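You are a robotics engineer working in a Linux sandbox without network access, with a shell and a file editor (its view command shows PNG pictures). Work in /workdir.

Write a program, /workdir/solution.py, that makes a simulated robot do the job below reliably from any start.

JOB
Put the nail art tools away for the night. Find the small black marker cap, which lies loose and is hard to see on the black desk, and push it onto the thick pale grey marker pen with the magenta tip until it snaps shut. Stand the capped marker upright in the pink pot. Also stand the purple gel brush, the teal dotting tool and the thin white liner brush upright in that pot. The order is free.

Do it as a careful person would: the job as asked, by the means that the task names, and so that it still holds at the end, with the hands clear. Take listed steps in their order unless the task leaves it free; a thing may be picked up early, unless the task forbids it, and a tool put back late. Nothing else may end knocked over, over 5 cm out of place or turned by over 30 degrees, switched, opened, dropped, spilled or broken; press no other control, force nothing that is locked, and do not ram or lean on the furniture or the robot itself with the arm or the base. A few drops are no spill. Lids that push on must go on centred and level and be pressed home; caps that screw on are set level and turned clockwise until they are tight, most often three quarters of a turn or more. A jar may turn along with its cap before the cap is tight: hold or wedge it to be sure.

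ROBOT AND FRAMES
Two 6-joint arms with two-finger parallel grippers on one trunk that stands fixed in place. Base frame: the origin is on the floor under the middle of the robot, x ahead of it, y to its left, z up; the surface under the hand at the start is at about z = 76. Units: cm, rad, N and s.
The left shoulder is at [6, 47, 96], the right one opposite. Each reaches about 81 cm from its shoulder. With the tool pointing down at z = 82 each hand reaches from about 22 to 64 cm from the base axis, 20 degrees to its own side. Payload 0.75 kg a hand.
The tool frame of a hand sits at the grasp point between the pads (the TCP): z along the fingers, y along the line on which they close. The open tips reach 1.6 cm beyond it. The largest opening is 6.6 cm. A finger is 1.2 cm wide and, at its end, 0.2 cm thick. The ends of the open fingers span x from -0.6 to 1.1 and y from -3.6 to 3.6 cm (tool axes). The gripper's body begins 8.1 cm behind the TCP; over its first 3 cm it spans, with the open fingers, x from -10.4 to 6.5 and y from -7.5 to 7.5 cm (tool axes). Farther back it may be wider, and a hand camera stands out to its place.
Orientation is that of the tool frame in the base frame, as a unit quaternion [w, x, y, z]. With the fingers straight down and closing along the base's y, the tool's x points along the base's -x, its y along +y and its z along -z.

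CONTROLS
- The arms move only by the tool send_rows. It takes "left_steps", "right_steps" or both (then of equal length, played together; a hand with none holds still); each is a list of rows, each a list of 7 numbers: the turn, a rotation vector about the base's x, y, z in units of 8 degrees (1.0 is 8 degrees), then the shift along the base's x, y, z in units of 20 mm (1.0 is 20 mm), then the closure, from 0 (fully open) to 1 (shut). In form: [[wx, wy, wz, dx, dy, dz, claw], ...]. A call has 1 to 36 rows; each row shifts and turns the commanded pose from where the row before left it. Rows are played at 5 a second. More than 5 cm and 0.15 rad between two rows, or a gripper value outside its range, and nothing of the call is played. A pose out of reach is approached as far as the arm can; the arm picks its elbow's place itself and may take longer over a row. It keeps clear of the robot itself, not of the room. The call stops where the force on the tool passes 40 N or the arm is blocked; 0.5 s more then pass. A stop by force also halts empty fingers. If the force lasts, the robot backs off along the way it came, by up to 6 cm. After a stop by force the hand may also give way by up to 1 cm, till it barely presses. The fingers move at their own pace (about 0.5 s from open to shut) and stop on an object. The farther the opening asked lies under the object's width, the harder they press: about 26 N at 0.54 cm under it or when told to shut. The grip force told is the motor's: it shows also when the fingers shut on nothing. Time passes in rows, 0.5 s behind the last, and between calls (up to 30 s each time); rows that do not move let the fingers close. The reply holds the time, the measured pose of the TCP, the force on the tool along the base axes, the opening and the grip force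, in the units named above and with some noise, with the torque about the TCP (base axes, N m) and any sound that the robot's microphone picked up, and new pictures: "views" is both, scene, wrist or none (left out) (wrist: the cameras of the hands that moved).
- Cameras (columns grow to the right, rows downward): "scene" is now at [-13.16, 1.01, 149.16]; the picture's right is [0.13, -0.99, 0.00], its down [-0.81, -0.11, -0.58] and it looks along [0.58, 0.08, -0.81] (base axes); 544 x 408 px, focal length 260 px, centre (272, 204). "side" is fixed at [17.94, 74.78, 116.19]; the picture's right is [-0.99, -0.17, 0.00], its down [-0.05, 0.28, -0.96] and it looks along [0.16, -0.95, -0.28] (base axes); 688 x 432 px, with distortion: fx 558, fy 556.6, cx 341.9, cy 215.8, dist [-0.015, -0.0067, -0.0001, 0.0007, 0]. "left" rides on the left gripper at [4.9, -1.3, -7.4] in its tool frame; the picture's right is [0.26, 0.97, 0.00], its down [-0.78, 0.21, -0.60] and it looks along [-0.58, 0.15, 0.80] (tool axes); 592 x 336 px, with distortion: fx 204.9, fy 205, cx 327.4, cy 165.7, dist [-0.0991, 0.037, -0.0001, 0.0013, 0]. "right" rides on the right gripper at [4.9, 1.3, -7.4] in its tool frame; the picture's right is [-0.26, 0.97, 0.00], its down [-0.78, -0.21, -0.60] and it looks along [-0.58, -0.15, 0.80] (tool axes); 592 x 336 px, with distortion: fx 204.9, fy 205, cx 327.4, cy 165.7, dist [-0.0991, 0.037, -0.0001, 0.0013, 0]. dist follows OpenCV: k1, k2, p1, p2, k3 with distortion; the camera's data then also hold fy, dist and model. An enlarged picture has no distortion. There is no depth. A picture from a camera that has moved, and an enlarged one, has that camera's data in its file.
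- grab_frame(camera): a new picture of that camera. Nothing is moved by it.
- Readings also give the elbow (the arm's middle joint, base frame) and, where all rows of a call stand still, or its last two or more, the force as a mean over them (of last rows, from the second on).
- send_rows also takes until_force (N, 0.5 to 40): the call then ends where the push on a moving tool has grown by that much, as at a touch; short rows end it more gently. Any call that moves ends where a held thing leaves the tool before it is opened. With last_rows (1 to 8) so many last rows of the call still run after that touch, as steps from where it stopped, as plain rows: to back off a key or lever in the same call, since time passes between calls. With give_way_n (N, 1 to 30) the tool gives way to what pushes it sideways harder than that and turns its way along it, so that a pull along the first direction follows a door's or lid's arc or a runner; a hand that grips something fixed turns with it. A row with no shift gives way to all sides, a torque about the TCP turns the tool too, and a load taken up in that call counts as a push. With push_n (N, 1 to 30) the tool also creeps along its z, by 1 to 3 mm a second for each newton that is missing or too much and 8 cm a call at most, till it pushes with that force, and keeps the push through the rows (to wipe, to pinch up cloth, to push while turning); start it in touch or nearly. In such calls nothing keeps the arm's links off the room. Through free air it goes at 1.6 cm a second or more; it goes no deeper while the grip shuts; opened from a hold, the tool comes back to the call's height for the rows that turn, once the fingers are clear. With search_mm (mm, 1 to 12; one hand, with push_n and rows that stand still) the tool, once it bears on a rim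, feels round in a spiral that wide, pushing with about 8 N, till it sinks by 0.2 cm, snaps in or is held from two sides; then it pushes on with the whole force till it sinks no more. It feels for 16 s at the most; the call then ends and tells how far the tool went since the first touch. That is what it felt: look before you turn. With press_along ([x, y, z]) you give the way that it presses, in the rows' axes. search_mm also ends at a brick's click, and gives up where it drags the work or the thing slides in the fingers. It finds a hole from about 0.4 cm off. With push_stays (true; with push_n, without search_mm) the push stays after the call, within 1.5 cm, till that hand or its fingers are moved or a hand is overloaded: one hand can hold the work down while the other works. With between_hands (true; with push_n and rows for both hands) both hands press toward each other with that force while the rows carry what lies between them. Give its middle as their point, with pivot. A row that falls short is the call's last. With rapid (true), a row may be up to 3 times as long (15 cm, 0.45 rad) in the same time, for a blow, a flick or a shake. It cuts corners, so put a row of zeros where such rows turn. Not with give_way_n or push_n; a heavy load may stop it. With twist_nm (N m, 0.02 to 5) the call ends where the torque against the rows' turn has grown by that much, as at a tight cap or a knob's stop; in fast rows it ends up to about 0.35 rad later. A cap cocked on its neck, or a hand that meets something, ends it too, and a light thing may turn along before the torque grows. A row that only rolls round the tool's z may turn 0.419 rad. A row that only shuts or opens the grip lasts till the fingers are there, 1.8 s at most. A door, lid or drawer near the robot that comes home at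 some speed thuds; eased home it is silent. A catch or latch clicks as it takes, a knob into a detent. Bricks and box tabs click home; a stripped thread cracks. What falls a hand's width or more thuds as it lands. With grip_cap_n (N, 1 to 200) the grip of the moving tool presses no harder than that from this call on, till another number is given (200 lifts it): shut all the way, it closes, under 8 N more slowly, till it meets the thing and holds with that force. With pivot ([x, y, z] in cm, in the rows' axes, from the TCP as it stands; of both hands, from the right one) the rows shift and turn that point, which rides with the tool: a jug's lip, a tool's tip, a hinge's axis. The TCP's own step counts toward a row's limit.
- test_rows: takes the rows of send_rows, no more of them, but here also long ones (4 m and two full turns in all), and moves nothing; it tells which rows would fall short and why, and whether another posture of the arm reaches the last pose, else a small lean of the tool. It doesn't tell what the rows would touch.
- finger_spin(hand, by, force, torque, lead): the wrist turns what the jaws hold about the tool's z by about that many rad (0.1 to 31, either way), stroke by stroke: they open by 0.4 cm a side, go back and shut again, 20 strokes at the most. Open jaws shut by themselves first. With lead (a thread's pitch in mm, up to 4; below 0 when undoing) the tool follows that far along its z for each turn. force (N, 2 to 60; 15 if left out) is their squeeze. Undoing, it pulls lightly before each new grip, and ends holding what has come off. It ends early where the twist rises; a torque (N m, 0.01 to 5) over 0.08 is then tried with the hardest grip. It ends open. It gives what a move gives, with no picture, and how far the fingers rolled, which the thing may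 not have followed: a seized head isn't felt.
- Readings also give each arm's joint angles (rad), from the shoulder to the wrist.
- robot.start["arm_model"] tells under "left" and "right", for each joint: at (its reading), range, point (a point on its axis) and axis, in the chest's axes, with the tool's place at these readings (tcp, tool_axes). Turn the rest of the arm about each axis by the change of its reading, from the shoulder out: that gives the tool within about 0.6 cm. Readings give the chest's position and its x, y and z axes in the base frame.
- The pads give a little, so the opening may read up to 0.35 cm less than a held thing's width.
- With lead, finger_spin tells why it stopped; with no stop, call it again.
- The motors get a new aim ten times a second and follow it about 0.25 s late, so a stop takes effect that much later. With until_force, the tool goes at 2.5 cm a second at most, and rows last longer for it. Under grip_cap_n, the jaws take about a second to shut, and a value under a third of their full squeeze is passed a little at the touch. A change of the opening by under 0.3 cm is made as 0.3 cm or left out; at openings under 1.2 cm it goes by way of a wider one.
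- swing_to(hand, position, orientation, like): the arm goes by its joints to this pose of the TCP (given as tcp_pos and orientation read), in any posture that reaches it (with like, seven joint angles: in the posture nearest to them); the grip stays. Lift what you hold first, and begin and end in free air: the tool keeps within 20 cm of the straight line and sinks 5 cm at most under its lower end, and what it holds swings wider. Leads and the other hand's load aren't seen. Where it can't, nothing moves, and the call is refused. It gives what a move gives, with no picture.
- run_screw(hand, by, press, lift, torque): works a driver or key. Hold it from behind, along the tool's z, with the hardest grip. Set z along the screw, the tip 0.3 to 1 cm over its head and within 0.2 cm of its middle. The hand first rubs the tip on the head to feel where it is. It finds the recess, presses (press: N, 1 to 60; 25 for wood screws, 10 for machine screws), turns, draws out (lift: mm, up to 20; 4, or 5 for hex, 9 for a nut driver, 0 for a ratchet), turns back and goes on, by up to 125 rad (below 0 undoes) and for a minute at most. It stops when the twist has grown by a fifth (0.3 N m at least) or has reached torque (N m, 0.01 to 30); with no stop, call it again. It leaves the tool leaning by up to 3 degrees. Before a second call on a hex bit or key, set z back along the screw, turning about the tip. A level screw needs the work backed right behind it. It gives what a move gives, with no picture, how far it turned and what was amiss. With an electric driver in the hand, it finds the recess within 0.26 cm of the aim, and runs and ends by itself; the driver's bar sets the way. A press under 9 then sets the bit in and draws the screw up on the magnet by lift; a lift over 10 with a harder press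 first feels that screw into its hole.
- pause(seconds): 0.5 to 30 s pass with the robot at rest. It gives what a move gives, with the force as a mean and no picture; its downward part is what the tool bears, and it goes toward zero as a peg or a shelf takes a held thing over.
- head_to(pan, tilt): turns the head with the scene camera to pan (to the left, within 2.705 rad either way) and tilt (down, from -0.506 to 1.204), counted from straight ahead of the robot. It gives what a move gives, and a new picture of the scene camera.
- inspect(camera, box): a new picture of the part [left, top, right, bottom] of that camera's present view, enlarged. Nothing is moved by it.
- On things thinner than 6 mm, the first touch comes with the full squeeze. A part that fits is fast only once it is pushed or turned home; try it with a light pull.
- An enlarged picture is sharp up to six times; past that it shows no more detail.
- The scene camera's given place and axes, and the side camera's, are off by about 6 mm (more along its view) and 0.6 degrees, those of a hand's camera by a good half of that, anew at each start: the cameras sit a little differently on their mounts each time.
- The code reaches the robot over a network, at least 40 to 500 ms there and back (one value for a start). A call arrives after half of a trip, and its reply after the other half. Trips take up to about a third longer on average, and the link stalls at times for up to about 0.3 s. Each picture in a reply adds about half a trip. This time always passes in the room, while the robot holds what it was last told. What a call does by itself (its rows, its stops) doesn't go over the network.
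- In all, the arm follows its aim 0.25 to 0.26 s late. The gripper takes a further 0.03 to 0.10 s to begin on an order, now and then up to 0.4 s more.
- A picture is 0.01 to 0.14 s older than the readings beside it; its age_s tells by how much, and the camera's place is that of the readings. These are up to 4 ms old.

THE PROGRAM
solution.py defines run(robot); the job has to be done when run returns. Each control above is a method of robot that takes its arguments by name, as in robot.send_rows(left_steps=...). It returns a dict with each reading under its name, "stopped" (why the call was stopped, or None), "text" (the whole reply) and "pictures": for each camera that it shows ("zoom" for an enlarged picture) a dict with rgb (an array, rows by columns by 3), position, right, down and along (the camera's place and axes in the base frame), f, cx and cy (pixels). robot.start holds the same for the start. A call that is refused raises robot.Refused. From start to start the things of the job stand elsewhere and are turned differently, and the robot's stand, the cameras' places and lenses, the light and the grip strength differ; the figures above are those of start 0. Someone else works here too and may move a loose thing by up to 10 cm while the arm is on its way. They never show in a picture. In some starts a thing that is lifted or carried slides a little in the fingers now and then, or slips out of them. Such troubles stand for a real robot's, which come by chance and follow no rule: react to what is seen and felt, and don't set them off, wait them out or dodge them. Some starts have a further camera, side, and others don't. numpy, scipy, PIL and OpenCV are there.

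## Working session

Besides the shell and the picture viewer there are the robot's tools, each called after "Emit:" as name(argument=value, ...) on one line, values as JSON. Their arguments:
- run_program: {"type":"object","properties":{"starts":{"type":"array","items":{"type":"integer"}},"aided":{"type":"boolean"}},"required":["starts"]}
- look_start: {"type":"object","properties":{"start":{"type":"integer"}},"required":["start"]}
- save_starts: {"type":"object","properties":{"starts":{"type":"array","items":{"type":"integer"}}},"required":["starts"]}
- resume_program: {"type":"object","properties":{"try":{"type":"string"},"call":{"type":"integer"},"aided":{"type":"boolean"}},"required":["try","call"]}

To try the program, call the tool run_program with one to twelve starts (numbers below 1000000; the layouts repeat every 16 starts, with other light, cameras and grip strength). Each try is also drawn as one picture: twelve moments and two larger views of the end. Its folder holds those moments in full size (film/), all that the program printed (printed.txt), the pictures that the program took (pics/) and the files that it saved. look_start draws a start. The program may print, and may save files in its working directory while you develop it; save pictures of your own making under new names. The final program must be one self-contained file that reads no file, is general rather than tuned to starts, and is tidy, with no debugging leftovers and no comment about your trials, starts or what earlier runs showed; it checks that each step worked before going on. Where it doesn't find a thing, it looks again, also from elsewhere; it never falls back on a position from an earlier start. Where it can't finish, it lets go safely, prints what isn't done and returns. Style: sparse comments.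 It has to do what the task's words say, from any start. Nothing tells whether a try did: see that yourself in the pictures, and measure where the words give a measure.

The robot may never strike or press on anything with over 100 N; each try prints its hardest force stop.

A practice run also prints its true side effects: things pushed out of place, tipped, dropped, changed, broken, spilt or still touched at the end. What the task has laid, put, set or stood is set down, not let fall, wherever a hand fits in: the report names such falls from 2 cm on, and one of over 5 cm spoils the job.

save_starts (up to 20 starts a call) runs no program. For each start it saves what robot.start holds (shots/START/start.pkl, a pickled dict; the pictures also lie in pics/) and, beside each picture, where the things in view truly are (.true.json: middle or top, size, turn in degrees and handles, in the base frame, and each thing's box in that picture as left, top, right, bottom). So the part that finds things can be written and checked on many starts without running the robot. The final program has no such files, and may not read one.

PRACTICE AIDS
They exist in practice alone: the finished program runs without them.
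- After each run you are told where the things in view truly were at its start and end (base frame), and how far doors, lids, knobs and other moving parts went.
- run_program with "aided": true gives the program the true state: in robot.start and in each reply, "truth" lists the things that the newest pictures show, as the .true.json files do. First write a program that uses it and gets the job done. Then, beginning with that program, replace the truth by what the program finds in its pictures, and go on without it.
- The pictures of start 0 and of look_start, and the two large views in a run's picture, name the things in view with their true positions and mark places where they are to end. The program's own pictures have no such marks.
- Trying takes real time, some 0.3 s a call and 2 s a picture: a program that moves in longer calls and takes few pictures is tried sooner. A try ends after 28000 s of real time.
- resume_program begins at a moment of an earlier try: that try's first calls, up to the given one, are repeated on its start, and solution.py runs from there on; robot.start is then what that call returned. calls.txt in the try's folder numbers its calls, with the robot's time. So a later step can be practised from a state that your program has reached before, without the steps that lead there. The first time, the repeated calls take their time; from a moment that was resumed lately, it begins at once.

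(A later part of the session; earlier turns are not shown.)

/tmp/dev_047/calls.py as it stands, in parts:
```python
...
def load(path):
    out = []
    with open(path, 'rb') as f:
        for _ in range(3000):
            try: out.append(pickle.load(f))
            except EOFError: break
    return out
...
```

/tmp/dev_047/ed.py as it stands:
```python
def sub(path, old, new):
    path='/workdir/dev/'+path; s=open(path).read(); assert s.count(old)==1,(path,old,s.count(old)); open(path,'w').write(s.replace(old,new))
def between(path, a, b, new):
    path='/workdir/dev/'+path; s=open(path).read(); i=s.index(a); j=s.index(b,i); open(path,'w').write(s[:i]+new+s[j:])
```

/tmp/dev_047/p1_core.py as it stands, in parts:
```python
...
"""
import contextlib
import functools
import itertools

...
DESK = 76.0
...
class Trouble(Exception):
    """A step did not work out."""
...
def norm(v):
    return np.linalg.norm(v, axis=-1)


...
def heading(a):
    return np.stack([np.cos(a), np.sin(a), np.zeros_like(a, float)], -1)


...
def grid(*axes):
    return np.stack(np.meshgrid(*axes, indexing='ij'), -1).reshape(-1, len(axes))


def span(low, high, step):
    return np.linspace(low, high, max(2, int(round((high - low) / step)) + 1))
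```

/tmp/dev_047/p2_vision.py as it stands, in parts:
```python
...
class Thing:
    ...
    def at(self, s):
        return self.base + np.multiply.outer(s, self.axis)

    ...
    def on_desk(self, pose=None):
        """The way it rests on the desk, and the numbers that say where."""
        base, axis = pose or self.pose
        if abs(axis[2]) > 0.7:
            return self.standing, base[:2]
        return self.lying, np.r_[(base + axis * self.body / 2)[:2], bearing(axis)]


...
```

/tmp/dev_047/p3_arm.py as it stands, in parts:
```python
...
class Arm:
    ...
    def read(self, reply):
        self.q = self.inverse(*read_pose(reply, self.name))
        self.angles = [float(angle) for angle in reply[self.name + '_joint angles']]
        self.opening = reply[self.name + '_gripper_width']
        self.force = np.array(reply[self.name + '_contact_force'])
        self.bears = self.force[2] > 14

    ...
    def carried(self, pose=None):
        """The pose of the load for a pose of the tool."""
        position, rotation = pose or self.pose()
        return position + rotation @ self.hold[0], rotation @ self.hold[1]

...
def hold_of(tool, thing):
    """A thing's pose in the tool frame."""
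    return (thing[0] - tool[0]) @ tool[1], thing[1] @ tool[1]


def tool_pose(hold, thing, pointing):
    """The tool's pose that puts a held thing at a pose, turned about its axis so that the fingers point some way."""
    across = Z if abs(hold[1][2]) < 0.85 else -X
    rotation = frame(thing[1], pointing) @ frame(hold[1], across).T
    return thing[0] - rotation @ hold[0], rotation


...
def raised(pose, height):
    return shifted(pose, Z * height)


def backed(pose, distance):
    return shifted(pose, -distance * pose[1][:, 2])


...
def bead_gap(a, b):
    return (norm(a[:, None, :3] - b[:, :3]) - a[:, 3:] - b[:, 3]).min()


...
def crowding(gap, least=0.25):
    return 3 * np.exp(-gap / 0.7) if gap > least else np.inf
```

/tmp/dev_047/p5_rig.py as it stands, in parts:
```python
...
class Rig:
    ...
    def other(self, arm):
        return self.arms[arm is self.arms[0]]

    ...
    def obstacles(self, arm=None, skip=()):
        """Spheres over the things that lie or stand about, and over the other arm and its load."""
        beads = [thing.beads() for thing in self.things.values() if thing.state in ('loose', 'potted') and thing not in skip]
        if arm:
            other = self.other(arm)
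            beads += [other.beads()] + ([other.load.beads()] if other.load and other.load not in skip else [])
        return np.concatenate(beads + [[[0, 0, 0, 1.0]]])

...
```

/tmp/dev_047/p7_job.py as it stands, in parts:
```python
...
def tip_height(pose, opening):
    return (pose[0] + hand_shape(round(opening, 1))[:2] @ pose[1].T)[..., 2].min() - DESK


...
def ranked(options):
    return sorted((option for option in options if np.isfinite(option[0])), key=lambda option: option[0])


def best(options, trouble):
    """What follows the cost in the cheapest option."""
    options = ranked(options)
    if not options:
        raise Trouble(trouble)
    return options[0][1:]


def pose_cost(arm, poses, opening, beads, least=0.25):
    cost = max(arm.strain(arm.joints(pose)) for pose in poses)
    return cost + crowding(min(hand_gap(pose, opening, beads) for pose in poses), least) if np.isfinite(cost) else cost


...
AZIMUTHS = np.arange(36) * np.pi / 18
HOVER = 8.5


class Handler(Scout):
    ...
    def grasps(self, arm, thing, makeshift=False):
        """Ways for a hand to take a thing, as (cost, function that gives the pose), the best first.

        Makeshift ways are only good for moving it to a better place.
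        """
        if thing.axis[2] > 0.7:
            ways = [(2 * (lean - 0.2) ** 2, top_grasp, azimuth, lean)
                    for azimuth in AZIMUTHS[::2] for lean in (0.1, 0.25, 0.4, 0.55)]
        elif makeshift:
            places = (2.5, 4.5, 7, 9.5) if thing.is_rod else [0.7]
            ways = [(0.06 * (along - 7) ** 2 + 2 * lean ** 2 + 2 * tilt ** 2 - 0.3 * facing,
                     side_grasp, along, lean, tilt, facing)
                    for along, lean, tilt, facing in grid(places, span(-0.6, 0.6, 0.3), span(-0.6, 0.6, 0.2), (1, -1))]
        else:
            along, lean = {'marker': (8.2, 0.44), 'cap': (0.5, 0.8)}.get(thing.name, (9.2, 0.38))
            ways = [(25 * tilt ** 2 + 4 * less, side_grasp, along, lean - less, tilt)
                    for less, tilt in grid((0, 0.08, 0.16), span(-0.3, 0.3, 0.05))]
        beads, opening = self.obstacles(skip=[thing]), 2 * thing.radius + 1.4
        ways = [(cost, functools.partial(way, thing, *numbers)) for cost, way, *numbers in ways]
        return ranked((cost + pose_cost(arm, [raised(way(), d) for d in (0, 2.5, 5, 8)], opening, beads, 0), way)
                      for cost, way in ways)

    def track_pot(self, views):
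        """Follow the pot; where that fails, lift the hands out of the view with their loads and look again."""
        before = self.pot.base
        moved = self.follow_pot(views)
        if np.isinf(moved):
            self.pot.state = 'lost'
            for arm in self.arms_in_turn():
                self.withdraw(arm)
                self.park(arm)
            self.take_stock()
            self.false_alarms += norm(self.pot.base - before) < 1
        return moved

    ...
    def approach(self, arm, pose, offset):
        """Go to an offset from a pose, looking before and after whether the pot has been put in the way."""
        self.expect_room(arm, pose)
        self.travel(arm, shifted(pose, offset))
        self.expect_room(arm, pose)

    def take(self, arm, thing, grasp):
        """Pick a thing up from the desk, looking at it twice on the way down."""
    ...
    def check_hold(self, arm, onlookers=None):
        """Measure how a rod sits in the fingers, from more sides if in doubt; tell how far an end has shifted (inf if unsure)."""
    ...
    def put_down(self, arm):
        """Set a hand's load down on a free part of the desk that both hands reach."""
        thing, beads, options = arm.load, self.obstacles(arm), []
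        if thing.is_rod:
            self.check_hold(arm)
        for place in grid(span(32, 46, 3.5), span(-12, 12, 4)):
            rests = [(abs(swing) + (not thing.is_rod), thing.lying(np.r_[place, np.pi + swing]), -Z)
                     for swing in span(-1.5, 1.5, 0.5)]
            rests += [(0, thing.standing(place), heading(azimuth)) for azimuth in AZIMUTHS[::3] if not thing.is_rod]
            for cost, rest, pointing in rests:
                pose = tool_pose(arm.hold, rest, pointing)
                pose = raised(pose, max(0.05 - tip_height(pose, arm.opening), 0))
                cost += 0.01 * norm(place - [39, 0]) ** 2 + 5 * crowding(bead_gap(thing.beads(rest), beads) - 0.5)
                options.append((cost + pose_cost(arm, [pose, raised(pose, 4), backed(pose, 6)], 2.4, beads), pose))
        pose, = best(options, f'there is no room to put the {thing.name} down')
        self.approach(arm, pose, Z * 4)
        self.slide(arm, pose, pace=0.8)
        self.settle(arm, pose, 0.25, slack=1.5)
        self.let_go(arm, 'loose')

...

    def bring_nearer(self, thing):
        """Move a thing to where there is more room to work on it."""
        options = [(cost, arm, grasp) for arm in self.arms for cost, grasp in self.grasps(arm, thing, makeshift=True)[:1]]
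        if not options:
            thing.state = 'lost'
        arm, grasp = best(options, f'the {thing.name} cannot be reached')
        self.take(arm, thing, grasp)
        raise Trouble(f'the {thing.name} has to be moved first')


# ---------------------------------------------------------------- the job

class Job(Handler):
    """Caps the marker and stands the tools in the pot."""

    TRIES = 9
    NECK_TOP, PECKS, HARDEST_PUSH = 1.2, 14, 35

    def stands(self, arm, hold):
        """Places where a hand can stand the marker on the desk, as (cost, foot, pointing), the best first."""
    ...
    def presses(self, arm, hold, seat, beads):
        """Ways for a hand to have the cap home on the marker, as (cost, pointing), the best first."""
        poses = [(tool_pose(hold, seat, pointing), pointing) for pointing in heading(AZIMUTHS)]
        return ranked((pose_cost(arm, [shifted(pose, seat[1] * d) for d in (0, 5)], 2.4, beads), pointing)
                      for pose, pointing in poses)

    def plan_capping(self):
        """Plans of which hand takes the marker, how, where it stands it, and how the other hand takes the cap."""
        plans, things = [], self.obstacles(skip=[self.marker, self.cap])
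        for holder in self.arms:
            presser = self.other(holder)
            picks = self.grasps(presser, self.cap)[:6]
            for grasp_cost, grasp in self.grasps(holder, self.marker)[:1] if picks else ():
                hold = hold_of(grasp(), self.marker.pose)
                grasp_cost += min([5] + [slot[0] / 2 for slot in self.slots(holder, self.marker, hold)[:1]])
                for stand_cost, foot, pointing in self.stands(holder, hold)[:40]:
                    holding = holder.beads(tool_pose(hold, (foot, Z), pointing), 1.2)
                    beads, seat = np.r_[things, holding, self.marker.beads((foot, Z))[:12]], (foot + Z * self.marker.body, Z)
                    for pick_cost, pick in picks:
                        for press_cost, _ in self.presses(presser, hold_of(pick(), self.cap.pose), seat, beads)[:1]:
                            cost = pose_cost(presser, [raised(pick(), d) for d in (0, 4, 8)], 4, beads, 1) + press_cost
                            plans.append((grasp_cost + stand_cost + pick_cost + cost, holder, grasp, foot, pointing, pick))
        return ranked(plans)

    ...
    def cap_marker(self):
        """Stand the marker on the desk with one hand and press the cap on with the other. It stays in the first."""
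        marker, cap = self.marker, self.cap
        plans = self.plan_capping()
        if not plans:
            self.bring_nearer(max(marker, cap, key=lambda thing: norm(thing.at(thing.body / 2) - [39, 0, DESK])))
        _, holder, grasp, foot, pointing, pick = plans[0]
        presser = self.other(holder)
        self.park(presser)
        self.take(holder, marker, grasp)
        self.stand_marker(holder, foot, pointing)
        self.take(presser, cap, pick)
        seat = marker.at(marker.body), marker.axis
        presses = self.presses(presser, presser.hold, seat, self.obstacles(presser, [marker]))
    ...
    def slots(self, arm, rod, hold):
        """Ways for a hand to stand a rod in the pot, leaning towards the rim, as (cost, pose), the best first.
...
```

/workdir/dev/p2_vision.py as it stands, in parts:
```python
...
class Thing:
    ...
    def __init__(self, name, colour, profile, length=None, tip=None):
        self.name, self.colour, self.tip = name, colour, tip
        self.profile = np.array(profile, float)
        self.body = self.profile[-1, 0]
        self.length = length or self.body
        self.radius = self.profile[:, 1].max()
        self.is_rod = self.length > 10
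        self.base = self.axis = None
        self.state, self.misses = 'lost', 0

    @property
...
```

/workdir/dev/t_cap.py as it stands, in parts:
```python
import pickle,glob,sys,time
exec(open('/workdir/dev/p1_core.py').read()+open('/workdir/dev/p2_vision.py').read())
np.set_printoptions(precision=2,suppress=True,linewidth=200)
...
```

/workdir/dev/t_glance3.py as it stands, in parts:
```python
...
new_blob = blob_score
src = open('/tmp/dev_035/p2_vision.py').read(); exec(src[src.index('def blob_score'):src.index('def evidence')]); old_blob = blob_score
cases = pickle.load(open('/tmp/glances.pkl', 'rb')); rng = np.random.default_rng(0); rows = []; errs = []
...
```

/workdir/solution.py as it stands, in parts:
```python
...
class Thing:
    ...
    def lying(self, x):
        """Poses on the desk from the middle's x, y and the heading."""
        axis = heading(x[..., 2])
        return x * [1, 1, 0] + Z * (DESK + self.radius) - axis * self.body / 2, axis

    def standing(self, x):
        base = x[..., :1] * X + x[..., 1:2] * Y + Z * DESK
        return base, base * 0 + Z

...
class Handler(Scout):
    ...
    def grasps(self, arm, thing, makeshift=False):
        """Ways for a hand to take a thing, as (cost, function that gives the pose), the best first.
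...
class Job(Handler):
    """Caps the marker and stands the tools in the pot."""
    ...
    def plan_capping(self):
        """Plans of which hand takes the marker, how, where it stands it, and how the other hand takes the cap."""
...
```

```bash
cd /workdir && cat > dev/t_plan.py <<'E'
import sys,pickle,runpy,types,numpy as np,time
G=runpy.run_path('/workdir/solution.py');globals().update({k:v for k,v in G.items() if k[0]!='_'})
np.set_printoptions(precision=2,suppress=True,linewidth=200)
def make(marker=(39.9,-5,np.pi),cap=(45,-18),pot=(54.2,.9),others=True):
    robot=types.SimpleNamespace(start=pickle.load(open('/workdir/shots/3/start.pkl','rb')),Refused=KeyError)
    j=Job(robot)
    for a in j.arms: a.q=a.home
    j.marker.pose=j.marker.lying(np.array(marker,float));j.cap.pose=j.cap.standing(np.array(cap,float));j.pot.pose=j.pot.standing(np.array(pot,float))
    for t in(j.marker,j.cap,j.pot): t.state='loose'
    if others:
        for n,p in(('gel brush',(32.7,3)),('dotting tool',(32.7,-19)),('liner brush',(47.7,7))):
            t=j.things[n];t.pose=t.lying(np.array([*p,np.pi]));t.state='loose'
    return j
if __name__=='__main__':
    for m,c,o in(((31.5,-.5,np.pi),(45,-18),True),((31.5,-.5,np.pi),(42.1,-4.1),True),((31.5,-.5,np.pi),(42.1,-4.1),False),((35,0,np.pi),(42.1,-4.1),False),((35,4,np.pi),(42.1,-4.1),False)):
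        j=make(m,c,others=o);t=time.time()
        print(m,c,o,'plans',len(j.plan_capping()),[(a.name,len(j.grasps(a,j.marker)),len(j.grasps(a,j.cap))) for a in j.arms],round(time.time()-t,1))
E
python dev/t_plan.py; cat dev/picmap.py; sed -n 77,445p runs/047_start2035/calls.txt | awk '{printf "%s:%s ", $1, substr($4,1,1)} END{print ""}' | cut -c1-2600
```

```text
(31.5, -0.5, 3.141592653589793) (45, -18) True plans 0 [('left', 26, 0), ('right', 26, 62)] 1.8
(31.5, -0.5, 3.141592653589793) (42.1, -4.1) True plans 0 [('left', 26, 11), ('right', 26, 40)] 3.2
(31.5, -0.5, 3.141592653589793) (42.1, -4.1) False plans 0 [('left', 26, 11), ('right', 26, 40)] 3.3
(35, 0, 3.141592653589793) (42.1, -4.1) False plans 41 [('left', 39, 11), ('right', 39, 40)] 9.4
(35, 4, 3.141592653589793) (42.1, -4.1) False plans 30 [('left', 39, 11), ('right', 29, 40)] 9.4
import json, glob, os, sys, numpy as np
def picmap(folder):
    calls = [l.split() for l in open(folder + '/calls.txt')]
    pics = iter(sorted(glob.glob(folder + '/pics/*_zoom.json'), key=lambda f: int(os.path.basename(f).split('_')[0])))
    return [(int(c[0]), float(c[1]), c[3], next(pics, None) if c[3] == 'inspect' else None) for c in calls]
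if __name__ == '__main__':
    out = []
    for n, t, name, f in picmap(sys.argv[1]):
        if int(sys.argv[2]) <= n <= int(sys.argv[3]):
            c = json.load(open(f)) if f else None
            out.append(f'{n}:{t:.0f}s' + (f' p{os.path.basename(f)[:3]} ' + ('head' if c['position'][2] > 140 else str(np.round(c['position']).astype(int).tolist())) + f' f{c["f"]:.0f}' if f else ''))
    print(' | '.join(out))
77:i 78:s 79:i 80:s 81:s 82:s 83:s 84:s 85:i 86:i 87:s 88:i 89:s 90:s 91:i 92:i 93:s 94:s 95:s 96:s 97:i 98:s 99:s 100:s 101:s 102:s 103:i 104:i 105:i 106:i 107:s 108:i 109:s 110:s 111:s 112:s 113:s 114:i 115:s 116:i 117:s 118:s 119:i 120:i 121:s 122:s 123:i 124:s 125:s 126:s 127:s 128:s 129:i 130:s 131:s 132:s 133:i 134:i 135:i 136:s 137:s 138:s 139:s 140:s 141:i 142:i 143:s 144:s 145:s 146:s 147:i 148:i 149:i 150:s 151:i 152:i 153:i 154:i 155:s 156:i 157:s 158:i 159:i 160:s 161:s 162:i 163:s 164:s 165:s 166:s 167:s 168:i 169:s 170:s 171:s 172:s 173:i 174:i 175:i 176:s 177:s 178:s 179:s 180:i 181:i 182:s 183:s 184:s 185:s 186:i 187:i 188:i 189:s 190:i 191:i 192:i 193:i 194:s 195:i 196:s 197:s 198:s 199:i 200:i 201:s 202:s 203:i 204:s 205:s 206:s 207:s 208:s 209:s 210:i 211:s 212:s 213:s 214:i 215:i 216:i 217:s 218:s 219:s 220:s 221:s 222:s 223:i 224:i 225:s 226:s 227:s 228:s 229:i 230:i 231:i 232:s 233:i 234:i 235:i 236:i 237:i 238:i 239:i 240:i 241:s 242:i 243:s 244:s 245:i 246:i 247:s 248:s 249:s 250:i 251:s 252:s 253:s 254:s 255:s 256:s 257:i 258:i 259:i 260:i 261:s 262:i 263:s 264:s 265:s 266:s 267:s 268:i 269:i 270:i 271:i 272:i 273:i 274:i 275:i 276:s 277:i 278:s 279:s 280:i 281:i 282:s 283:s 284:i 285:s 286:s 287:s 288:s 289:s 290:s 291:s 292:i 293:i 294:i 295:i 296:s 297:i 298:s 299:s 300:s 301:s 302:s 303:i 304:i 305:i 306:i 307:i 308:i 309:i 310:i 311:s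 312:i 313:s 314:s 315:i 316:i 317:s 318:s 319:s 320:i 321:s 322:s 323:s 324:s 325:s 326:s 327:s 328:s 329:i 330:i 331:i 332:i 333:s 334:i 335:s 336:s 337:s 338:s 339:s 340:i 341:i 342:i 343:i 344:i 345:i 346:i 347:i 348:s 349:i 350:s 351:s 352:i 353:i 354:s 355:s 356:i 357:s 358:s 359:s 360:s 361:s 362:s 363:s 364:i 365:i 366:i 367:i 368:s 369:i 370:s 371:s 372:s 373:s 374:s 375:i 376:i 377:i 378:i 379:i 380:i 381:i 382:i 383:s 384:i 385:s 386:s 387:i 388:i 389:s 390:s 391:i 392:s 393:s 394:s 395:s 396:s 397:s 398:s 399:i 400:i 401:i 402:i 403:s 404:i 405:s 406:s 407:s 408:s 409:s 410:s 411:i 412:i 413:i 414:i 415:i 416:i 417:i 418:i 419:s 420:i 421:s 422:s 423:i 424:i 425:s 426:s 427:i 428:s 429:s 430:s 431:s 432:s 433:s 434:s 435:i 436:i 437:i 438:i 439:s 440:i 441:s 442:s 443:s 444:s 445:s 
```

```bash
cd /workdir && cat > /tmp/t1.py <<'E'
import sys;sys.path.insert(0,'dev')
from t_plan import *
for x in (29,30,31,31.5,32,33,34,35,36):
  j=make((x,-.5,np.pi),(42.1,-4.1),others=False)
  for a in j.arms:
    g=j.grasps(a,j.marker)
    out=[]
    for c,gr in g[:1]+[q for q in g if abs(q[1].args[3])<1e-6]:
        hold=hold_of(gr(),j.marker.pose)
        out.append(f'{c:.1f} {np.array(gr.args[1:])} st{len(j.stands(a,hold))} sl{len(j.slots(a,j.marker,hold))}')
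    print(x,a.name,len(g),out)
E
python /tmp/t1.py
```

```text
29 left 0 []
29 right 0 []
30 left 1 ['3.5 [8.2  0.28 0.  ] st0 sl76', '3.5 [8.2  0.28 0.  ] st0 sl76']
30 right 1 ['3.5 [8.2  0.28 0.  ] st0 sl73', '3.5 [8.2  0.28 0.  ] st0 sl73']
31 left 13 ['2.1 [8.2  0.28 0.  ] st0 sl76', '2.1 [8.2  0.28 0.  ] st0 sl76']
31 right 13 ['2.1 [8.2  0.28 0.  ] st0 sl73', '2.1 [8.2  0.28 0.  ] st0 sl73']
31.5 left 26 ['1.5 [8.2  0.28 0.  ] st0 sl76', '1.5 [8.2  0.28 0.  ] st0 sl76', '2.1 [8.2  0.36 0.  ] st440 sl104']
31.5 right 26 ['1.5 [8.2  0.28 0.  ] st0 sl73', '1.5 [8.2  0.28 0.  ] st0 sl73', '2.0 [8.2  0.36 0.  ] st426 sl97']
32 left 31 ['1.2 [8.2  0.28 0.  ] st0 sl76', '1.2 [8.2  0.28 0.  ] st0 sl76', '1.3 [8.2  0.36 0.  ] st440 sl104', '1.9 [8.2  0.44 0.  ] st451 sl132']
32 right 31 ['1.1 [8.2  0.28 0.  ] st0 sl73', '1.1 [8.2  0.28 0.  ] st0 sl73', '1.3 [8.2  0.36 0.  ] st426 sl97', '1.9 [8.2  0.44 0.  ] st443 sl119']
33 left 39 ['1.0 [8.2  0.36 0.  ] st440 sl104', '1.0 [8.2  0.36 0.  ] st440 sl104', '1.0 [8.2  0.28 0.  ] st0 sl76', '1.6 [8.2  0.44 0.  ] st451 sl132']
33 right 39 ['1.0 [8.2  0.36 0.  ] st426 sl97', '1.0 [8.2  0.36 0.  ] st426 sl97', '1.0 [8.2  0.28 0.  ] st0 sl73', '1.5 [8.2  0.44 0.  ] st443 sl119']
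34 left 39 ['0.6 [8.2  0.44 0.  ] st451 sl132', '0.6 [8.2  0.44 0.  ] st451 sl132', '0.7 [8.2  0.36 0.  ] st440 sl104', '0.9 [8.2  0.28 0.  ] st0 sl76']
34 right 39 ['0.5 [8.2  0.44 0.  ] st443 sl119', '0.5 [8.2  0.44 0.  ] st443 sl119', '0.6 [8.2  0.36 0.  ] st426 sl97', '0.9 [8.2  0.28 0.  ] st0 sl73']
35 left 38 ['0.3 [8.2  0.44 0.  ] st451 sl132', '0.3 [8.2  0.44 0.  ] st451 sl132', '0.6 [8.2  0.36 0.  ] st440 sl104', '0.9 [8.2  0.28 0.  ] st0 sl76']
35 right 39 ['0.3 [8.2  0.44 0.  ] st443 sl119', '0.3 [8.2  0.44 0.  ] st443 sl119', '0.6 [8.2  0.36 0.  ] st426 sl97', '0.9 [8.2  0.28 0.  ] st0 sl73']
36 left 38 ['0.3 [8.2  0.44 0.  ] st451 sl132', '0.3 [8.2  0.44 0.  ] st451 sl132', '0.6 [8.2  0.36 0.  ] st440 sl104', '1.0 [8.2  0.28 0.  ] st0 sl76']
36 right 39 ['0.2 [8.2  0.44 0.  ] st443 sl119', '0.2 [8.2  0.44 0.  ] st443 sl119', '0.6 [8.2  0.36 0.  ] st426 sl97', '0.9 [8.2  0.28 0.  ] st0 sl73']
```

```bash
cd /workdir && cat > /tmp/t2.py <<'E'
import sys;sys.path.insert(0,'dev')
from t_plan import *
j=make((31.5,-.5,np.pi),(42.1,-4.1),others=False);self=j;thing=j.marker
options = [(cost, arm, grasp) for arm in self.arms for cost, grasp in self.grasps(arm, thing, makeshift=True)[:1]]
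arm,grasp=best(options,'');print(arm.name,np.array(grasp.args[1:]))
arm.hold=hold_of(grasp(),thing.pose);arm.load=thing;thing.state='held';arm.opening=1
beads=self.obstacles(arm);options=[]
for place in grid(span(32, 46, 3.5), span(-12, 12, 4)):
    rests = [(abs(swing) + (not thing.is_rod), thing.lying(np.r_[place, np.pi + swing]), -Z) for swing in span(-1.5, 1.5, 0.5)]
    for cost, rest, pointing in rests:
        pose = tool_pose(arm.hold, rest, pointing)
        pose = raised(pose, max(0.05 - tip_height(pose, arm.opening), 0))
        a,b,c=0.01 * norm(place - [39, 0]) ** 2 , 5 * crowding(bead_gap(thing.beads(rest), beads) - 0.5), pose_cost(arm, [pose, raised(pose, 4), backed(pose, 6)], 2.4, beads)
        options.append((cost+a+b+c,place,np.array([cost,a,b,c])))
for o in ranked(options)[:10]: print(o)
E
python /tmp/t2.py; python dev/picmap.py runs/047_start2035 26 140 | tr '|' '\n' | grep ' p' | awk '{printf "%s | ", $0}' | cut -c1-2500
```

```text
right [ 7.   0.  -0.2  1. ]
(np.float64(0.857540030424511), array([32.,  0.]), array([0.  , 0.49, 0.01, 0.36]))
(np.float64(0.8975289171522283), array([32., -4.]), array([0.  , 0.65, 0.08, 0.17]))
(np.float64(0.9385741476762329), array([35.5,  0. ]), array([0.  , 0.12, 0.26, 0.56]))
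(np.float64(1.1236251157192019), array([35.5,  0. ]), array([0.5 , 0.12, 0.01, 0.49]))
(np.float64(1.2331833447286773), array([35.5, -8. ]), array([0.  , 0.76, 0.34, 0.13]))
(np.float64(1.2467174757884671), array([32., -8.]), array([0.  , 1.13, 0.01, 0.1 ]))
(np.float64(1.3036374932386006), array([32.,  0.]), array([0.5 , 0.49, 0.  , 0.31]))
(np.float64(1.323651471061983), array([32., -4.]), array([0.5 , 0.65, 0.02, 0.16]))
(np.float64(1.366959779302324), array([32., -4.]), array([0.5 , 0.65, 0.02, 0.2 ]))
(np.float64(1.4365023360634763), array([35.5, -8. ]), array([0.5 , 0.76, 0.01, 0.16]))
 28:87s p040 [25, -21, 97] f270  |  30:91s p043 [22, -3, 98] f270  |  32:95s p045 [42, -16, 100] f270  |  34:98s p048 [35, -24, 100] f270  |  36:104s p050 head f603  |  37:104s p052 head f1532  |  38:105s p053 head f1537  |  39:105s p054 head f1532  |  40:106s p055 head f1532  |  42:115s p058 [32, -10, 86] f907  |  44:119s p060 [41, -28, 92] f884  |  46:123s p063 head f603  |  48:130s p066 head f1408  |  51:136s p069 head f1408  |  52:136s p070 [30, -6, 91] f445  |  55:142s p074 [29, -6, 84] f348  |  59:151s p079 head f603  |  60:152s p080 head f603  |  62:156s p082 head f1408  |  65:161s p086 head f1408  |  66:162s p087 [40, -15, 92] f725  |  69:166s p090 [40, -15, 86] f1050  |  77:180s p100 head f1408  |  79:183s p102 head f1408  |  85:196s p109 head f603  |  86:197s p110 head f603  |  88:203s p113 head f1408  |  91:208s p116 head f1408  |  92:209s p117 [25, -3, 93] f348  |  97:216s p123 [25, -3, 87] f282  |  103:226s p130 [28, 38, 109] f1111  |  104:227s p131 head f1532  |  105:227s p132 [25, -3, 89] f240  |  106:229s p133 head f1408  |  108:230s p135 head f1408  |  114:244s p142 head f603  |  116:248s p144 head f1408  |  119:254s p148 head f1408  |  120:254s p149 [23, 2, 92] f395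  |  123:259s p152 [22, 2, 85] f309  |  129:268s p159 head f1408  |  133:283s p164 [46, -22, 112] f484  |  134:283s p165 head f1358  |  135:284s p166 [52, 3, 102] f263  | 
```

```bash
cd /workdir && python - <<'E'
import sys;sys.path.insert(0,'dev')
from ed import *
sub('p1_core.py',"import contextlib\n","import contextlib\nimport copy\n")
sub('p1_core.py',"        self.state, self.misses = 'lost', 0\n","        self.state, self.misses, self.bad_places = 'lost', 0, []\n")
sub('p7_job.py',"""            ways = [(25 * tilt ** 2 + 4 * less, side_grasp, along, lean - less, tilt)
                    for less, tilt in grid((0, 0.08, 0.16), span(-0.3, 0.3, 0.05))]
""","""            ways = [(25 * tilt ** 2 + 4 * less, side_grasp, along, lean - less, tilt)
                    for less, tilt in grid(span(0, 0.08 if thing is self.marker else 0.16, 0.08), span(-0.3, 0.3, 0.05))]
""")
sub('p7_job.py',"""    def track_pot(self, views):""","""    def awkwardness(self, thing, pose):
        \"\"\"How hard it is to take a thing that rests in this pose.\"\"\"
        thing = copy.copy(thing)
        thing.pose = pose
        return min([8] + [cost for arm in self.arms for cost, _ in self.grasps(arm, thing)[:1]])

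    def track_pot(self, views):""")
E
grep -n "def put_down" -A 24 dev/p7_job.py | head -5; cat dev/ed.py
```

```text
187:    def put_down(self, arm):
188-        """Set a hand's load down on a free part of the desk that both hands reach."""
189-        thing, beads, options = arm.load, self.obstacles(arm), []
190-        if thing.is_rod:
191-            self.check_hold(arm)
def sub(path, old, new):
    path='/workdir/dev/'+path; s=open(path).read(); assert s.count(old)==1,(path,old,s.count(old)); open(path,'w').write(s.replace(old,new))
def between(path, a, b, new):
    path='/workdir/dev/'+path; s=open(path).read(); i=s.index(a); j=s.index(b,i); open(path,'w').write(s[:i]+new+s[j:])Traceback (most recent call last):
  File "<stdin>", line 4, in <module>
  File "/workdir/dev/ed.py", line 2, in sub
    path='/workdir/dev/'+path; s=open(path).read(); assert s.count(old)==1,(path,old,s.count(old)); open(path,'w').write(s.replace(old,new))
                                                           ^^^^^^^^^^^^^^^
AssertionError: ('/workdir/dev/p1_core.py', "        self.state, self.misses = 'lost', 0\n", 0)
```

```bash
cd /workdir && python - <<'E'
import sys;sys.path.insert(0,'dev')
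from ed import *
sub('p1_core.py',"import contextlib\nimport copy\n","import contextlib\n")
sub('p2_vision.py',"        self.state, self.misses = 'lost', 0\n","        self.state, self.misses, self.bad_places = 'lost', 0, []\n")
sub('p7_job.py',"""            ways = [(25 * tilt ** 2 + 4 * less, side_grasp, along, lean - less, tilt)
                    for less, tilt in grid((0, 0.08, 0.16), span(-0.3, 0.3, 0.05))]
""","""            ways = [(25 * tilt ** 2 + 4 * less, side_grasp, along, lean - less, tilt)
                    for less, tilt in grid(span(0, 0.08 if thing is self.marker else 0.16, 0.08), span(-0.3, 0.3, 0.05))]
""")
sub('p7_job.py',"""    def track_pot(self, views):""","""    def awkwardness(self, thing, pose):
        \"\"\"What it costs to take a thing that rests in this pose.\"\"\"
        before, thing.pose = thing.pose, pose
        costs = [cost for arm in self.arms for cost, _ in self.grasps(arm, thing)[:1]]
        thing.pose = before
        return min(costs + [8])

    def track_pot(self, views):""")
between('p7_job.py',"    def put_down(self, arm):","        self.approach(arm, pose, Z * 4)",'''    def rests(self, arm):
        """Ways for a hand to set its load down where it is easy to take again, as (cost, pose), the best first."""
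        thing, beads, options = arm.load, self.obstacles(arm), []
        for place in grid(span(32, 46, 3.5), span(-12, 12, 4)):
            merit = 0.01 * norm(place - WORKPLACE) ** 2 + 4 * sum(norm(place - bad) < 3.5 for bad in thing.bad_places)
            ways = [(abs(swing) + (not thing.is_rod), thing.lying(np.r_[place, np.pi + swing]), -Z)
                    for swing in span(-1.5, 1.5, 0.5)]
            ways += [(0, thing.standing(place), heading(azimuth)) for azimuth in AZIMUTHS[::3] if not thing.is_rod]
            for cost, rest, pointing in ways:
                pose = tool_pose(arm.hold, rest, pointing)
                pose = raised(pose, max(0.05 - tip_height(pose, arm.opening), 0))
                cost += merit + 5 * crowding(bead_gap(thing.beads(rest), beads) - 0.5)
                options.append((cost + pose_cost(arm, [pose, raised(pose, 4), backed(pose, 6)], 2.4, beads), pose, rest))
        return ranked((cost + self.awkwardness(thing, rest), pose) for cost, pose, rest in ranked(options)[:20])

    def put_down(self, arm):
        if arm.load.is_rod:
            self.check_hold(arm)
        pose, = best(self.rests(arm), f'there is no room to put the {arm.load.name} down')
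''')
sub('p7_job.py',"HOVER = 8.5\n","HOVER = 8.5\nWORKPLACE = np.array([39, 0])\n")
sub('p7_job.py',"merit = 0.01 * norm(place - WORKPLACE)","toll = 0.01 * norm(place - WORKPLACE)")
sub('p7_job.py',"cost += merit + 5 * crowding","cost += toll + 5 * crowding")
sub('p7_job.py',"""        self.take(arm, thing, grasp)
        raise Trouble(f'the {thing.name} has to be moved first')
""","""        place = thing.at(thing.body / 2)[:2]
        self.take(arm, thing, grasp)
        thing.bad_places.append(place)
        raise Trouble(f'the {thing.name} has to be moved first')

    def blame(self, thing):
        \"\"\"How likely it is that moving this thing helps.\"\"\"
        distance = norm(thing.at(thing.body / 2)[:2] - WORKPLACE)
        return self.awkwardness(thing, thing.pose) + 0.01 * distance ** 2 - 1.5 * len(thing.bad_places)
""")
sub('p7_job.py',"self.bring_nearer(max(marker, cap, key=lambda thing: norm(thing.at(thing.body / 2) - [39, 0, DESK])))","self.bring_nearer(max(marker, cap, key=self.blame))")
E
./build.sh && cat > dev/t_dead.py <<'E'
"""Planner-level dead ends: displace things, then run plan / bring_nearer / rests without any motion."""
import sys;sys.path.insert(0,'/workdir/dev')
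from t_plan import *
def free(j,t):
    others=np.concatenate([o.beads() for o in j.things.values() if o is not t and o.state=='loose'])
    x=t.beads()[:,0]
    return bead_gap(t.beads(),others)>.4 and x.min()>20.5 and x.max()<62 and (t is j.pot or norm((t.at(t.body/2)-j.pot.base)[:2])>3.5)
def move(j,thing):
    options = [(cost, arm, grasp) for arm in j.arms for cost, grasp in j.grasps(arm, thing, makeshift=True)[:1]]
    if not options: return 'unreachable'
    arm,grasp=best(options,'');thing.bad_places.append(thing.at(thing.body/2)[:2])
    arm.hold=hold_of(grasp(),thing.pose);arm.load=thing;thing.state='held';arm.opening=1
    r=j.rests(arm)
    arm.load=None;thing.state='loose'
    if not r: return 'noroom'
    base,axis=arm.carried(r[0][1]);fam,x=thing.on_desk((base,axis));x=x+np.r_[rng.normal(size=2)*.3,0][:len(x)];thing.pose=fam(x)
    return f'{thing.name}->{x.round(1)}'
def attempt(j,rod):
    if rod.tip=='magenta':
        plans=j.plan_capping()
        if not plans: return move(j,max(j.marker,j.cap,key=j.blame))
        _,arm,grasp,*_=plans[0];hold=hold_of(grasp(),rod.pose);rod.tip,rod.length='black',12.3;j.cap.state='on'
        slots=j.slots(arm,rod,hold)
        if not slots:
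            arm.hold=hold;arm.load=rod;rod.state='held';arm.opening=1;r=j.rests(arm);arm.load=None;rod.state='loose'
            fam,x=rod.on_desk(arm.carried(r[0][1]));rod.pose=fam(x);return 'capped, no slot'
    else:
        options=[]
        for arm in j.arms:
            for cost,grasp in j.grasps(arm,rod)[:1]:
                hold=hold_of(grasp(),rod.pose);options+=[(cost+s[0],arm,hold,[s]) for s in j.slots(arm,rod,hold)[:1]]
        if not options: return move(j,rod)
        arm,hold,slots=best(options,'')
    arm.hold=hold;rod.pose=arm.carried(slots[0][1]);rod.state='potted'
for seed in range(int(sys.argv[1]),int(sys.argv[2])):
    rng=np.random.default_rng(seed);dy=rng.choice([0,5,10,15])
    j=make((39.9,-5+dy,np.pi),(45,-18+dy),(rng.uniform(50,54.5),rng.uniform(-8,3)) if seed%8 else (42.4,-12+dy))
    for n in('gel brush','dotting tool','liner brush'): j.things[n].base=j.things[n].base+Y*dy
    note=[]
    for t in rng.choice(list(j.things.values()),int(sys.argv[3]),replace=False,p=[.3,.1,.1,.1,.2,.2]):
        fam,x0=t.on_desk()
        for _ in range(200):
            x=x0+np.r_[heading(np.float64(rng.uniform(0,7)))[:2]*rng.uniform(5,10),rng.normal()*float(sys.argv[4])][:len(x0)];t.pose=fam(x)
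            if free(j,t): break
        note.append(f'{t.name}@{x.round(1)}')
    tries=dict.fromkeys(j.rods,0);log=[]
    for _ in range(36):
        waiting=[r for r in j.rods if r.state!='potted' and tries[r]<9]
        if not waiting: break
        rod=min(waiting,key=lambda r:tries[r]//3);tries[rod]+=1
        log+=filter(None,[attempt(j,rod)])
    print(seed,'OK' if all(r.state=='potted' for r in j.rods) else 'FAIL',note,log,flush=True)
E
(timeout 560 python dev/t_dead.py 0 40 2 0.3 > /tmp/dead_a.txt 2>&1 & timeout 560 python dev/t_dead.py 100 140 2 0.3 > /tmp/dead_b.txt 2>&1; wait); cat /tmp/dead_a.txt /tmp/dead_b.txt | grep -v '\[\]$' | cut -c1-330; cat /tmp/dead_a.txt /tmp/dead_b.txt | wc -l
```

```text
1846 solution.py
8 OK ['pot@[35.6 -1.5]', 'gel brush@[36.1 19.   3.2]'] ['marker->[35.5  7.9  3.1]']
14 OK ['pot@[44.5  2.3]', 'cap@[ 43.4 -27.7]'] ['cap->[ 39.5 -11.9]', 'marker->[35.4 -3.9  3.1]', 'cap->[42.6 -8. ]', 'liner brush->[35.7 11.5  3.1]']
16 OK ['dotting tool@[ 41.9 -10.5   3.3]', 'marker@[46.7  9.8  3.3]'] ['cap->[32.1 -4.1]']
18 OK ['marker@[34.2  4.1  3.3]', 'pot@[ 57.3 -13.5]'] ['gel brush->[35.8  4.2  3.1]', 'liner brush->[39.3  3.8  3.1]']
23 OK ['marker@[ 42.1 -12.    3.2]', 'cap@[ 40.9 -14.6]'] ['marker->[38.8 -4.1  3.1]']
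27 OK ['gel brush@[36.4 -0.5  3.5]', 'pot@[46.9  1.9]'] ['cap->[31.6  3.4]', 'marker->[35.5 -7.9  3.1]', 'marker->[41.9 -8.   3.1]', 'liner brush->[39.1 12.1  3.1]']
30 OK ['liner brush@[54.2  5.6  3.6]', 'cap@[ 37.5 -15.3]'] ['cap->[ 39.1 -11.9]', 'marker->[35.5 -3.8  3.1]', 'cap->[39.1 -7.6]']
37 OK ['cap@[ 46.6 -12.7]', 'gel brush@[33.8 -3.1  3.1]'] ['marker->[35.1 -8.2  3.1]', 'cap->[31.9  4.2]', 'marker->[ 39.3 -12.3   3.1]']
38 OK ['cap@[ 53.8 -15.5]', 'pot@[43.7  0.5]'] ['cap->[ 39.4 -11.6]', 'marker->[35.8 -8.2  3.1]', 'cap->[31.8 -3.9]']
102 OK ['marker@[30.5 -1.   3.5]', 'cap@[49.9 -9.1]'] ['marker->[35.1 -4.1  3.1]']
104 FAIL ['cap@[49.4 -2.7]', 'marker@[44.5  2.4  3. ]'] ['unreachable', 'unreachable', 'unreachable', 'unreachable', 'unreachable', 'unreachable', 'unreachable', 'unreachable', 'unreachable']
108 OK ['gel brush@[32.8 11.5  2.7]', 'marker@[46.9 -1.2  3.8]'] ['cap->[35.6  0.7]']
113 OK ['cap@[ 53.1 -10.3]', 'dotting tool@[ 30.1 -19.9   3.3]'] ['cap->[39.1 -8.4]', 'dotting tool->[34.9 -3.9  3.1]']
114 OK ['cap@[ 37.5 -17.3]', 'liner brush@[51.9 11.   3.2]'] ['cap->[ 39.3 -11.9]']
126 OK ['pot@[ 49.5 -10.3]', 'marker@[44.1  3.6  3.3]'] ['cap->[35.3 -4.1]']
127 OK ['pot@[ 45.3 -12.7]', 'gel brush@[31.1 18.   3.3]'] ['cap->[35.4 -0.1]']
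131 OK ['marker@[41.7 -5.3  3.9]', 'pot@[58.8 -5.1]'] ['cap->[35.7  0.3]']
136 OK ['marker@[46.7  6.9  2.8]', 'liner brush@[48.1 27.9  3.3]'] ['marker->[35.6  8.1 -2.6]']
80
```

```bash
cd /workdir && cat > /tmp/t3.py <<'E'
import sys;sys.path.insert(0,'dev')
from t_plan import *
def diag(self):
    things=self.obstacles(skip=[self.marker,self.cap])
    for holder in self.arms:
        presser=self.other(holder);allp=self.grasps(presser,self.cap);picks=allp[:6];g=self.grasps(holder,self.marker)[:1]
        if not picks or not g: print('  ',holder.name,'picks',len(allp),'grasps',len(g));continue
        hold=hold_of(g[0][1](),self.marker.pose);st=self.stands(holder,hold);res=[];t=time.time();npick=npress=0
        for k,(sc,foot,pointing) in enumerate(st[:250]):
            holding = holder.beads(tool_pose(hold, (foot, Z), pointing), 1.2)
            beads, seat = np.r_[things, holding, self.marker.beads((foot, Z))[:12]], (foot + Z * self.marker.body, Z)
            for pc,pick in picks:
                c=pose_cost(presser, [raised(pick(), d) for d in (0, 4, 8)], 4, beads, 1)
                if not np.isfinite(c): continue
                npick+=1
                for prc,_ in self.presses(presser, hold_of(pick(), self.cap.pose), seat, beads)[:1]: res.append((sc+pc+c+prc,k,foot[:2],np.array([sc,pc,c,prc])))
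        print('  ',holder.name,'picks',len(allp),'stands',len(st),'okpick',npick,'plans',len(res),'first k',min([r[1] for r in res],default=None),ranked(res)[:1],round(time.time()-t))
for m,c,p,dy in(((39.9,-5,np.pi),(45,-18),(54,0),0),((39.9,-5,np.pi),(37.5,-15.3),(54,0),0),((39.9,-5,np.pi),(39.1,-11.9),(54,0),0),((39.9,-5,np.pi),(43.4,-27.7),(44.5,2.3),0),((39.9,-5,np.pi),(45,-18),(46.9,1.9),0),((39.9,-5,np.pi),(53.1,-10.3),(52,0),0),((39.9,-5,np.pi),(46.6,-12.7),(52,-4),0)):
    print(m[:2],c,p);diag(make(m,c,p))
E
python /tmp/t3.py
```

```text
(39.9, -5) (45, -18) (54, 0)
   left picks 62 stands 386 okpick 1447 plans 447 first k 25 [(np.float64(2.3997166570886037), 55, array([34., -4.]), array([0.46, 0.14, 0.13, 1.66]))] 24
   right picks 0 grasps 1
(39.9, -5) (37.5, -15.3) (54, 0)
   left picks 60 stands 383 okpick 1225 plans 251 first k 25 [(np.float64(2.7911915291102023), 55, array([34., -4.]), array([0.46, 0.32, 0.34, 1.66]))] 20
   right picks 0 grasps 1
(39.9, -5) (39.1, -11.9) (54, 0)
   left picks 61 stands 376 okpick 1103 plans 165 first k 25 [(np.float64(2.4282374712371126), 32, array([38., -4.]), array([0.4 , 0.15, 0.15, 1.73]))] 17
   right picks 1 stands 375 okpick 29 plans 3 first k 209 [(np.float64(5.441459577613896), 210, array([38., 16.]), array([1.17, 1.76, 1.43, 1.08]))] 1
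(39.9, -5) (43.4, -27.7) (44.5, 2.3)
   left picks 59 stands 274 okpick 1500 plans 466 first k 53 [(np.float64(2.2948657122319247), 53, array([34., -4.]), array([0.48, 0.08, 0.08, 1.66]))] 30
   right picks 0 grasps 1
(39.9, -5) (45, -18) (46.9, 1.9)
   left picks 62 stands 302 okpick 1432 plans 425 first k 44 [(np.float64(2.3997166570886037), 50, array([34., -4.]), array([0.46, 0.14, 0.13, 1.66]))] 27
   right picks 0 grasps 1
(39.9, -5) (53.1, -10.3) (52, 0)
   left picks 18 stands 385 okpick 1429 plans 604 first k 25 [(np.float64(2.5412925180096835), 25, array([38., -4.]), array([0.38, 0.67, 0.42, 1.07]))] 29
   right picks 0 grasps 1
(39.9, -5) (46.6, -12.7) (52, -4)
   left picks 51 stands 381 okpick 1322 plans 334 first k 25 [(np.float64(2.5526503662080637), 55, array([34., -4.]), array([0.46, 0.22, 0.21, 1.66]))] 23
   right picks 0 grasps 1
```

```bash
cd /workdir && python - <<'E'
import sys;sys.path.insert(0,'dev')
from ed import *
sub('p7_job.py',"""                for stand_cost, foot, pointing in self.stands(holder, hold)[:40]:
""","""                for rank, (stand_cost, foot, pointing) in enumerate(self.stands(holder, hold)[:160]):
                    if plans and rank in (40, 80, 120):
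                        break
""")
sub('p7_job.py',"""                        for press_cost, _ in self.presses(presser, hold_of(pick(), self.cap.pose), seat, beads)[:1]:
                            cost = pose_cost(presser, [raised(pick(), d) for d in (0, 4, 8)], 4, beads, 1) + press_cost
                            plans.append((grasp_cost + stand_cost + pick_cost + cost, holder, grasp, foot, pointing, pick))
""","""                        cost = pick_cost + pose_cost(presser, [raised(pick(), d) for d in (0, 4, 8)], 4, beads, 1)
                        presses = self.presses(presser, hold_of(pick(), self.cap.pose), seat, beads) if cost < np.inf else []
                        for press_cost, _ in presses[:1]:
                            plans.append((grasp_cost + stand_cost + cost + press_cost, holder, grasp, foot, pointing, pick))
""")
between('p7_job.py',"    def bring_nearer(self, thing):","# ---------------------------------------------------------------- the job",'''    def bring_nearer(self, thing):
        """Move a thing to where there is more room to work on it."""
        thing.bad_places.append(thing.at(thing.body / 2)[:2])
        options = [(cost, arm, grasp) for arm in self.arms for cost, grasp in self.grasps(arm, thing, makeshift=True)[:1]]
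        if not options:
            thing.state = 'lost'
        arm, grasp = best(options, f'the {thing.name} cannot be reached')
        self.take(arm, thing, grasp)
        raise Trouble(f'the {thing.name} has to be moved first')

    def blame(self, thing):
        """Ranks things to be moved: the one that has been moved less often, then the one that lies worse."""
        distance = norm(thing.at(thing.body / 2)[:2] - WORKPLACE)
        return -len(thing.bad_places), self.awkwardness(thing, thing.pose) + 0.01 * distance ** 2


''')
s=open('dev/t_dead.py').read()
s=s.replace("""    if not options: return 'unreachable'
    arm,grasp=best(options,'');thing.bad_places.append(thing.at(thing.body/2)[:2])""","""    thing.bad_places.append(thing.at(thing.body/2)[:2])
    if not options: return thing.name+' unreachable'
    arm,grasp=best(options,'')""")
open('dev/t_dead.py','w').write(s)
E
./build.sh; (timeout 570 python dev/t_dead.py 0 40 2 0.3 > /tmp/dead_a.txt 2>&1 & timeout 570 python dev/t_dead.py 100 140 2 0.3 > /tmp/dead_b.txt 2>&1; wait); cat /tmp/dead_a.txt /tmp/dead_b.txt | grep -v '\[\]$' | cut -c1-330; cat /tmp/dead_a.txt /tmp/dead_b.txt | wc -l
```

```text
1848 solution.py
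8 OK ['pot@[35.6 -1.5]', 'gel brush@[36.1 19.   3.2]'] ['marker->[35.5  7.9  3.1]']
14 OK ['pot@[44.5  2.3]', 'cap@[ 43.4 -27.7]'] ['liner brush->[36.  12.1  3.1]']
16 OK ['dotting tool@[ 41.9 -10.5   3.3]', 'marker@[46.7  9.8  3.3]'] ['cap->[32.1 -4.1]']
18 OK ['marker@[34.2  4.1  3.3]', 'pot@[ 57.3 -13.5]'] ['gel brush->[35.8  4.2  3.1]', 'liner brush->[39.3  3.8  3.1]']
23 OK ['marker@[ 42.1 -12.    3.2]', 'cap@[ 40.9 -14.6]'] ['marker->[38.8 -4.1  3.1]']
27 OK ['gel brush@[36.4 -0.5  3.5]', 'pot@[46.9  1.9]'] ['liner brush->[35.1  3.4  3.1]']
37 OK ['cap@[ 46.6 -12.7]', 'gel brush@[33.8 -3.1  3.1]'] ['marker->[35.1 -8.2  3.1]']
102 OK ['marker@[30.5 -1.   3.5]', 'cap@[49.9 -9.1]'] ['marker->[35.1 -4.1  3.1]']
104 FAIL ['cap@[49.4 -2.7]', 'marker@[44.5  2.4  3. ]'] ['cap unreachable', 'marker->[35.5  8.3  3.1]', 'cap unreachable', 'marker->[39.2  7.7  3.1]', 'cap unreachable', 'marker->[39.5 12.1  3.1]', 'cap unreachable', 'marker->[35.8 12.1  3.1]', 'cap unreachable']
108 OK ['gel brush@[32.8 11.5  2.7]', 'marker@[46.9 -1.2  3.8]'] ['cap->[35.6  0.7]']
113 OK ['cap@[ 53.1 -10.3]', 'dotting tool@[ 30.1 -19.9   3.3]'] ['cap->[39.1 -8.4]', 'dotting tool->[34.9 -3.9  3.1]']
114 OK ['cap@[ 37.5 -17.3]', 'liner brush@[51.9 11.   3.2]'] ['cap->[ 39.3 -11.9]']
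126 OK ['pot@[ 49.5 -10.3]', 'marker@[44.1  3.6  3.3]'] ['cap->[35.3 -4.1]']
127 OK ['pot@[ 45.3 -12.7]', 'gel brush@[31.1 18.   3.3]'] ['cap->[35.4 -0.1]']
131 OK ['marker@[41.7 -5.3  3.9]', 'pot@[58.8 -5.1]'] ['cap->[35.7  0.3]']
136 OK ['marker@[46.7  6.9  2.8]', 'liner brush@[48.1 27.9  3.3]'] ['marker->[35.6  8.1 -2.6]']
80
```

```bash
cd /workdir && cat > dev/t_reach.py <<'E'
"""How often can a displaced thing not be taken at all?"""
import sys;sys.path.insert(0,'/workdir/dev')
from t_plan import *
def free(j,t):
    others=np.concatenate([o.beads() for o in j.things.values() if o is not t and o.state=='loose'])
    x=t.beads()[:,0]
    return bead_gap(t.beads(),others)>1 and x.min()>20.5 and x.max()<64 and (t is j.pot or norm((t.at(t.body/2)-j.pot.base)[:2])>3.5)
bad={};n={}
for seed in range(int(sys.argv[1]),int(sys.argv[2])):
    rng=np.random.default_rng(seed);dy=rng.choice([0,5,10,15])
    j=make((39.9,-5+dy,np.pi),(45,-18+dy),(rng.uniform(50,54.5),rng.uniform(-8,3)) if seed%16 else (42.4,-12+dy))
    for k in('gel brush','dotting tool','liner brush'): j.things[k].base=j.things[k].base+Y*dy
    t=list(j.things.values())[seed%6];fam,x0=t.on_desk()
    for _ in range(200):
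        x=x0+np.r_[heading(np.float64(rng.uniform(0,7)))[:2]*rng.uniform(3,10),rng.normal()*.2][:len(x0)];t.pose=fam(x)
        if free(j,t): break
    n[t.name]=n.get(t.name,0)+1
    for u in ([t] if t is not j.pot else [o for o in j.things.values() if o is not t]):
        if not any(j.grasps(a,u,makeshift=m) for m in(False,True) for a in j.arms): print(seed,t.name,'moved; unreachable',u.name,u.on_desk()[1].round(1),'pot',j.pot.base[:2].round(1),flush=True)
print(n)
E
(timeout 570 python dev/t_reach.py 0 900 > /tmp/dead_a.txt 2>&1 & timeout 570 python dev/t_reach.py 1000 1900 > /tmp/dead_b.txt 2>&1; wait); cat /tmp/dead_a.txt /tmp/dead_b.txt | cut -c1-200 | head -70
```

```text
100 cap moved; unreachable cap [54.4 -0.1] pot [52.7 -4.8]
436 cap moved; unreachable cap [54.5 -1.6] pot [51.9 -6.6]
448 cap moved; unreachable cap [49.3  1.2] pot [42.4  3. ]
532 cap moved; unreachable cap [53.3 -3.2] pot [50.4 -7.8]
{'marker': 150, 'gel brush': 150, 'dotting tool': 150, 'liner brush': 150, 'cap': 150, 'pot': 150}
1264 cap moved; unreachable cap [47.8  4.8] pot [42.4  3. ]
{'cap': 150, 'pot': 150, 'marker': 150, 'gel brush': 150, 'dotting tool': 150, 'liner brush': 150}
```

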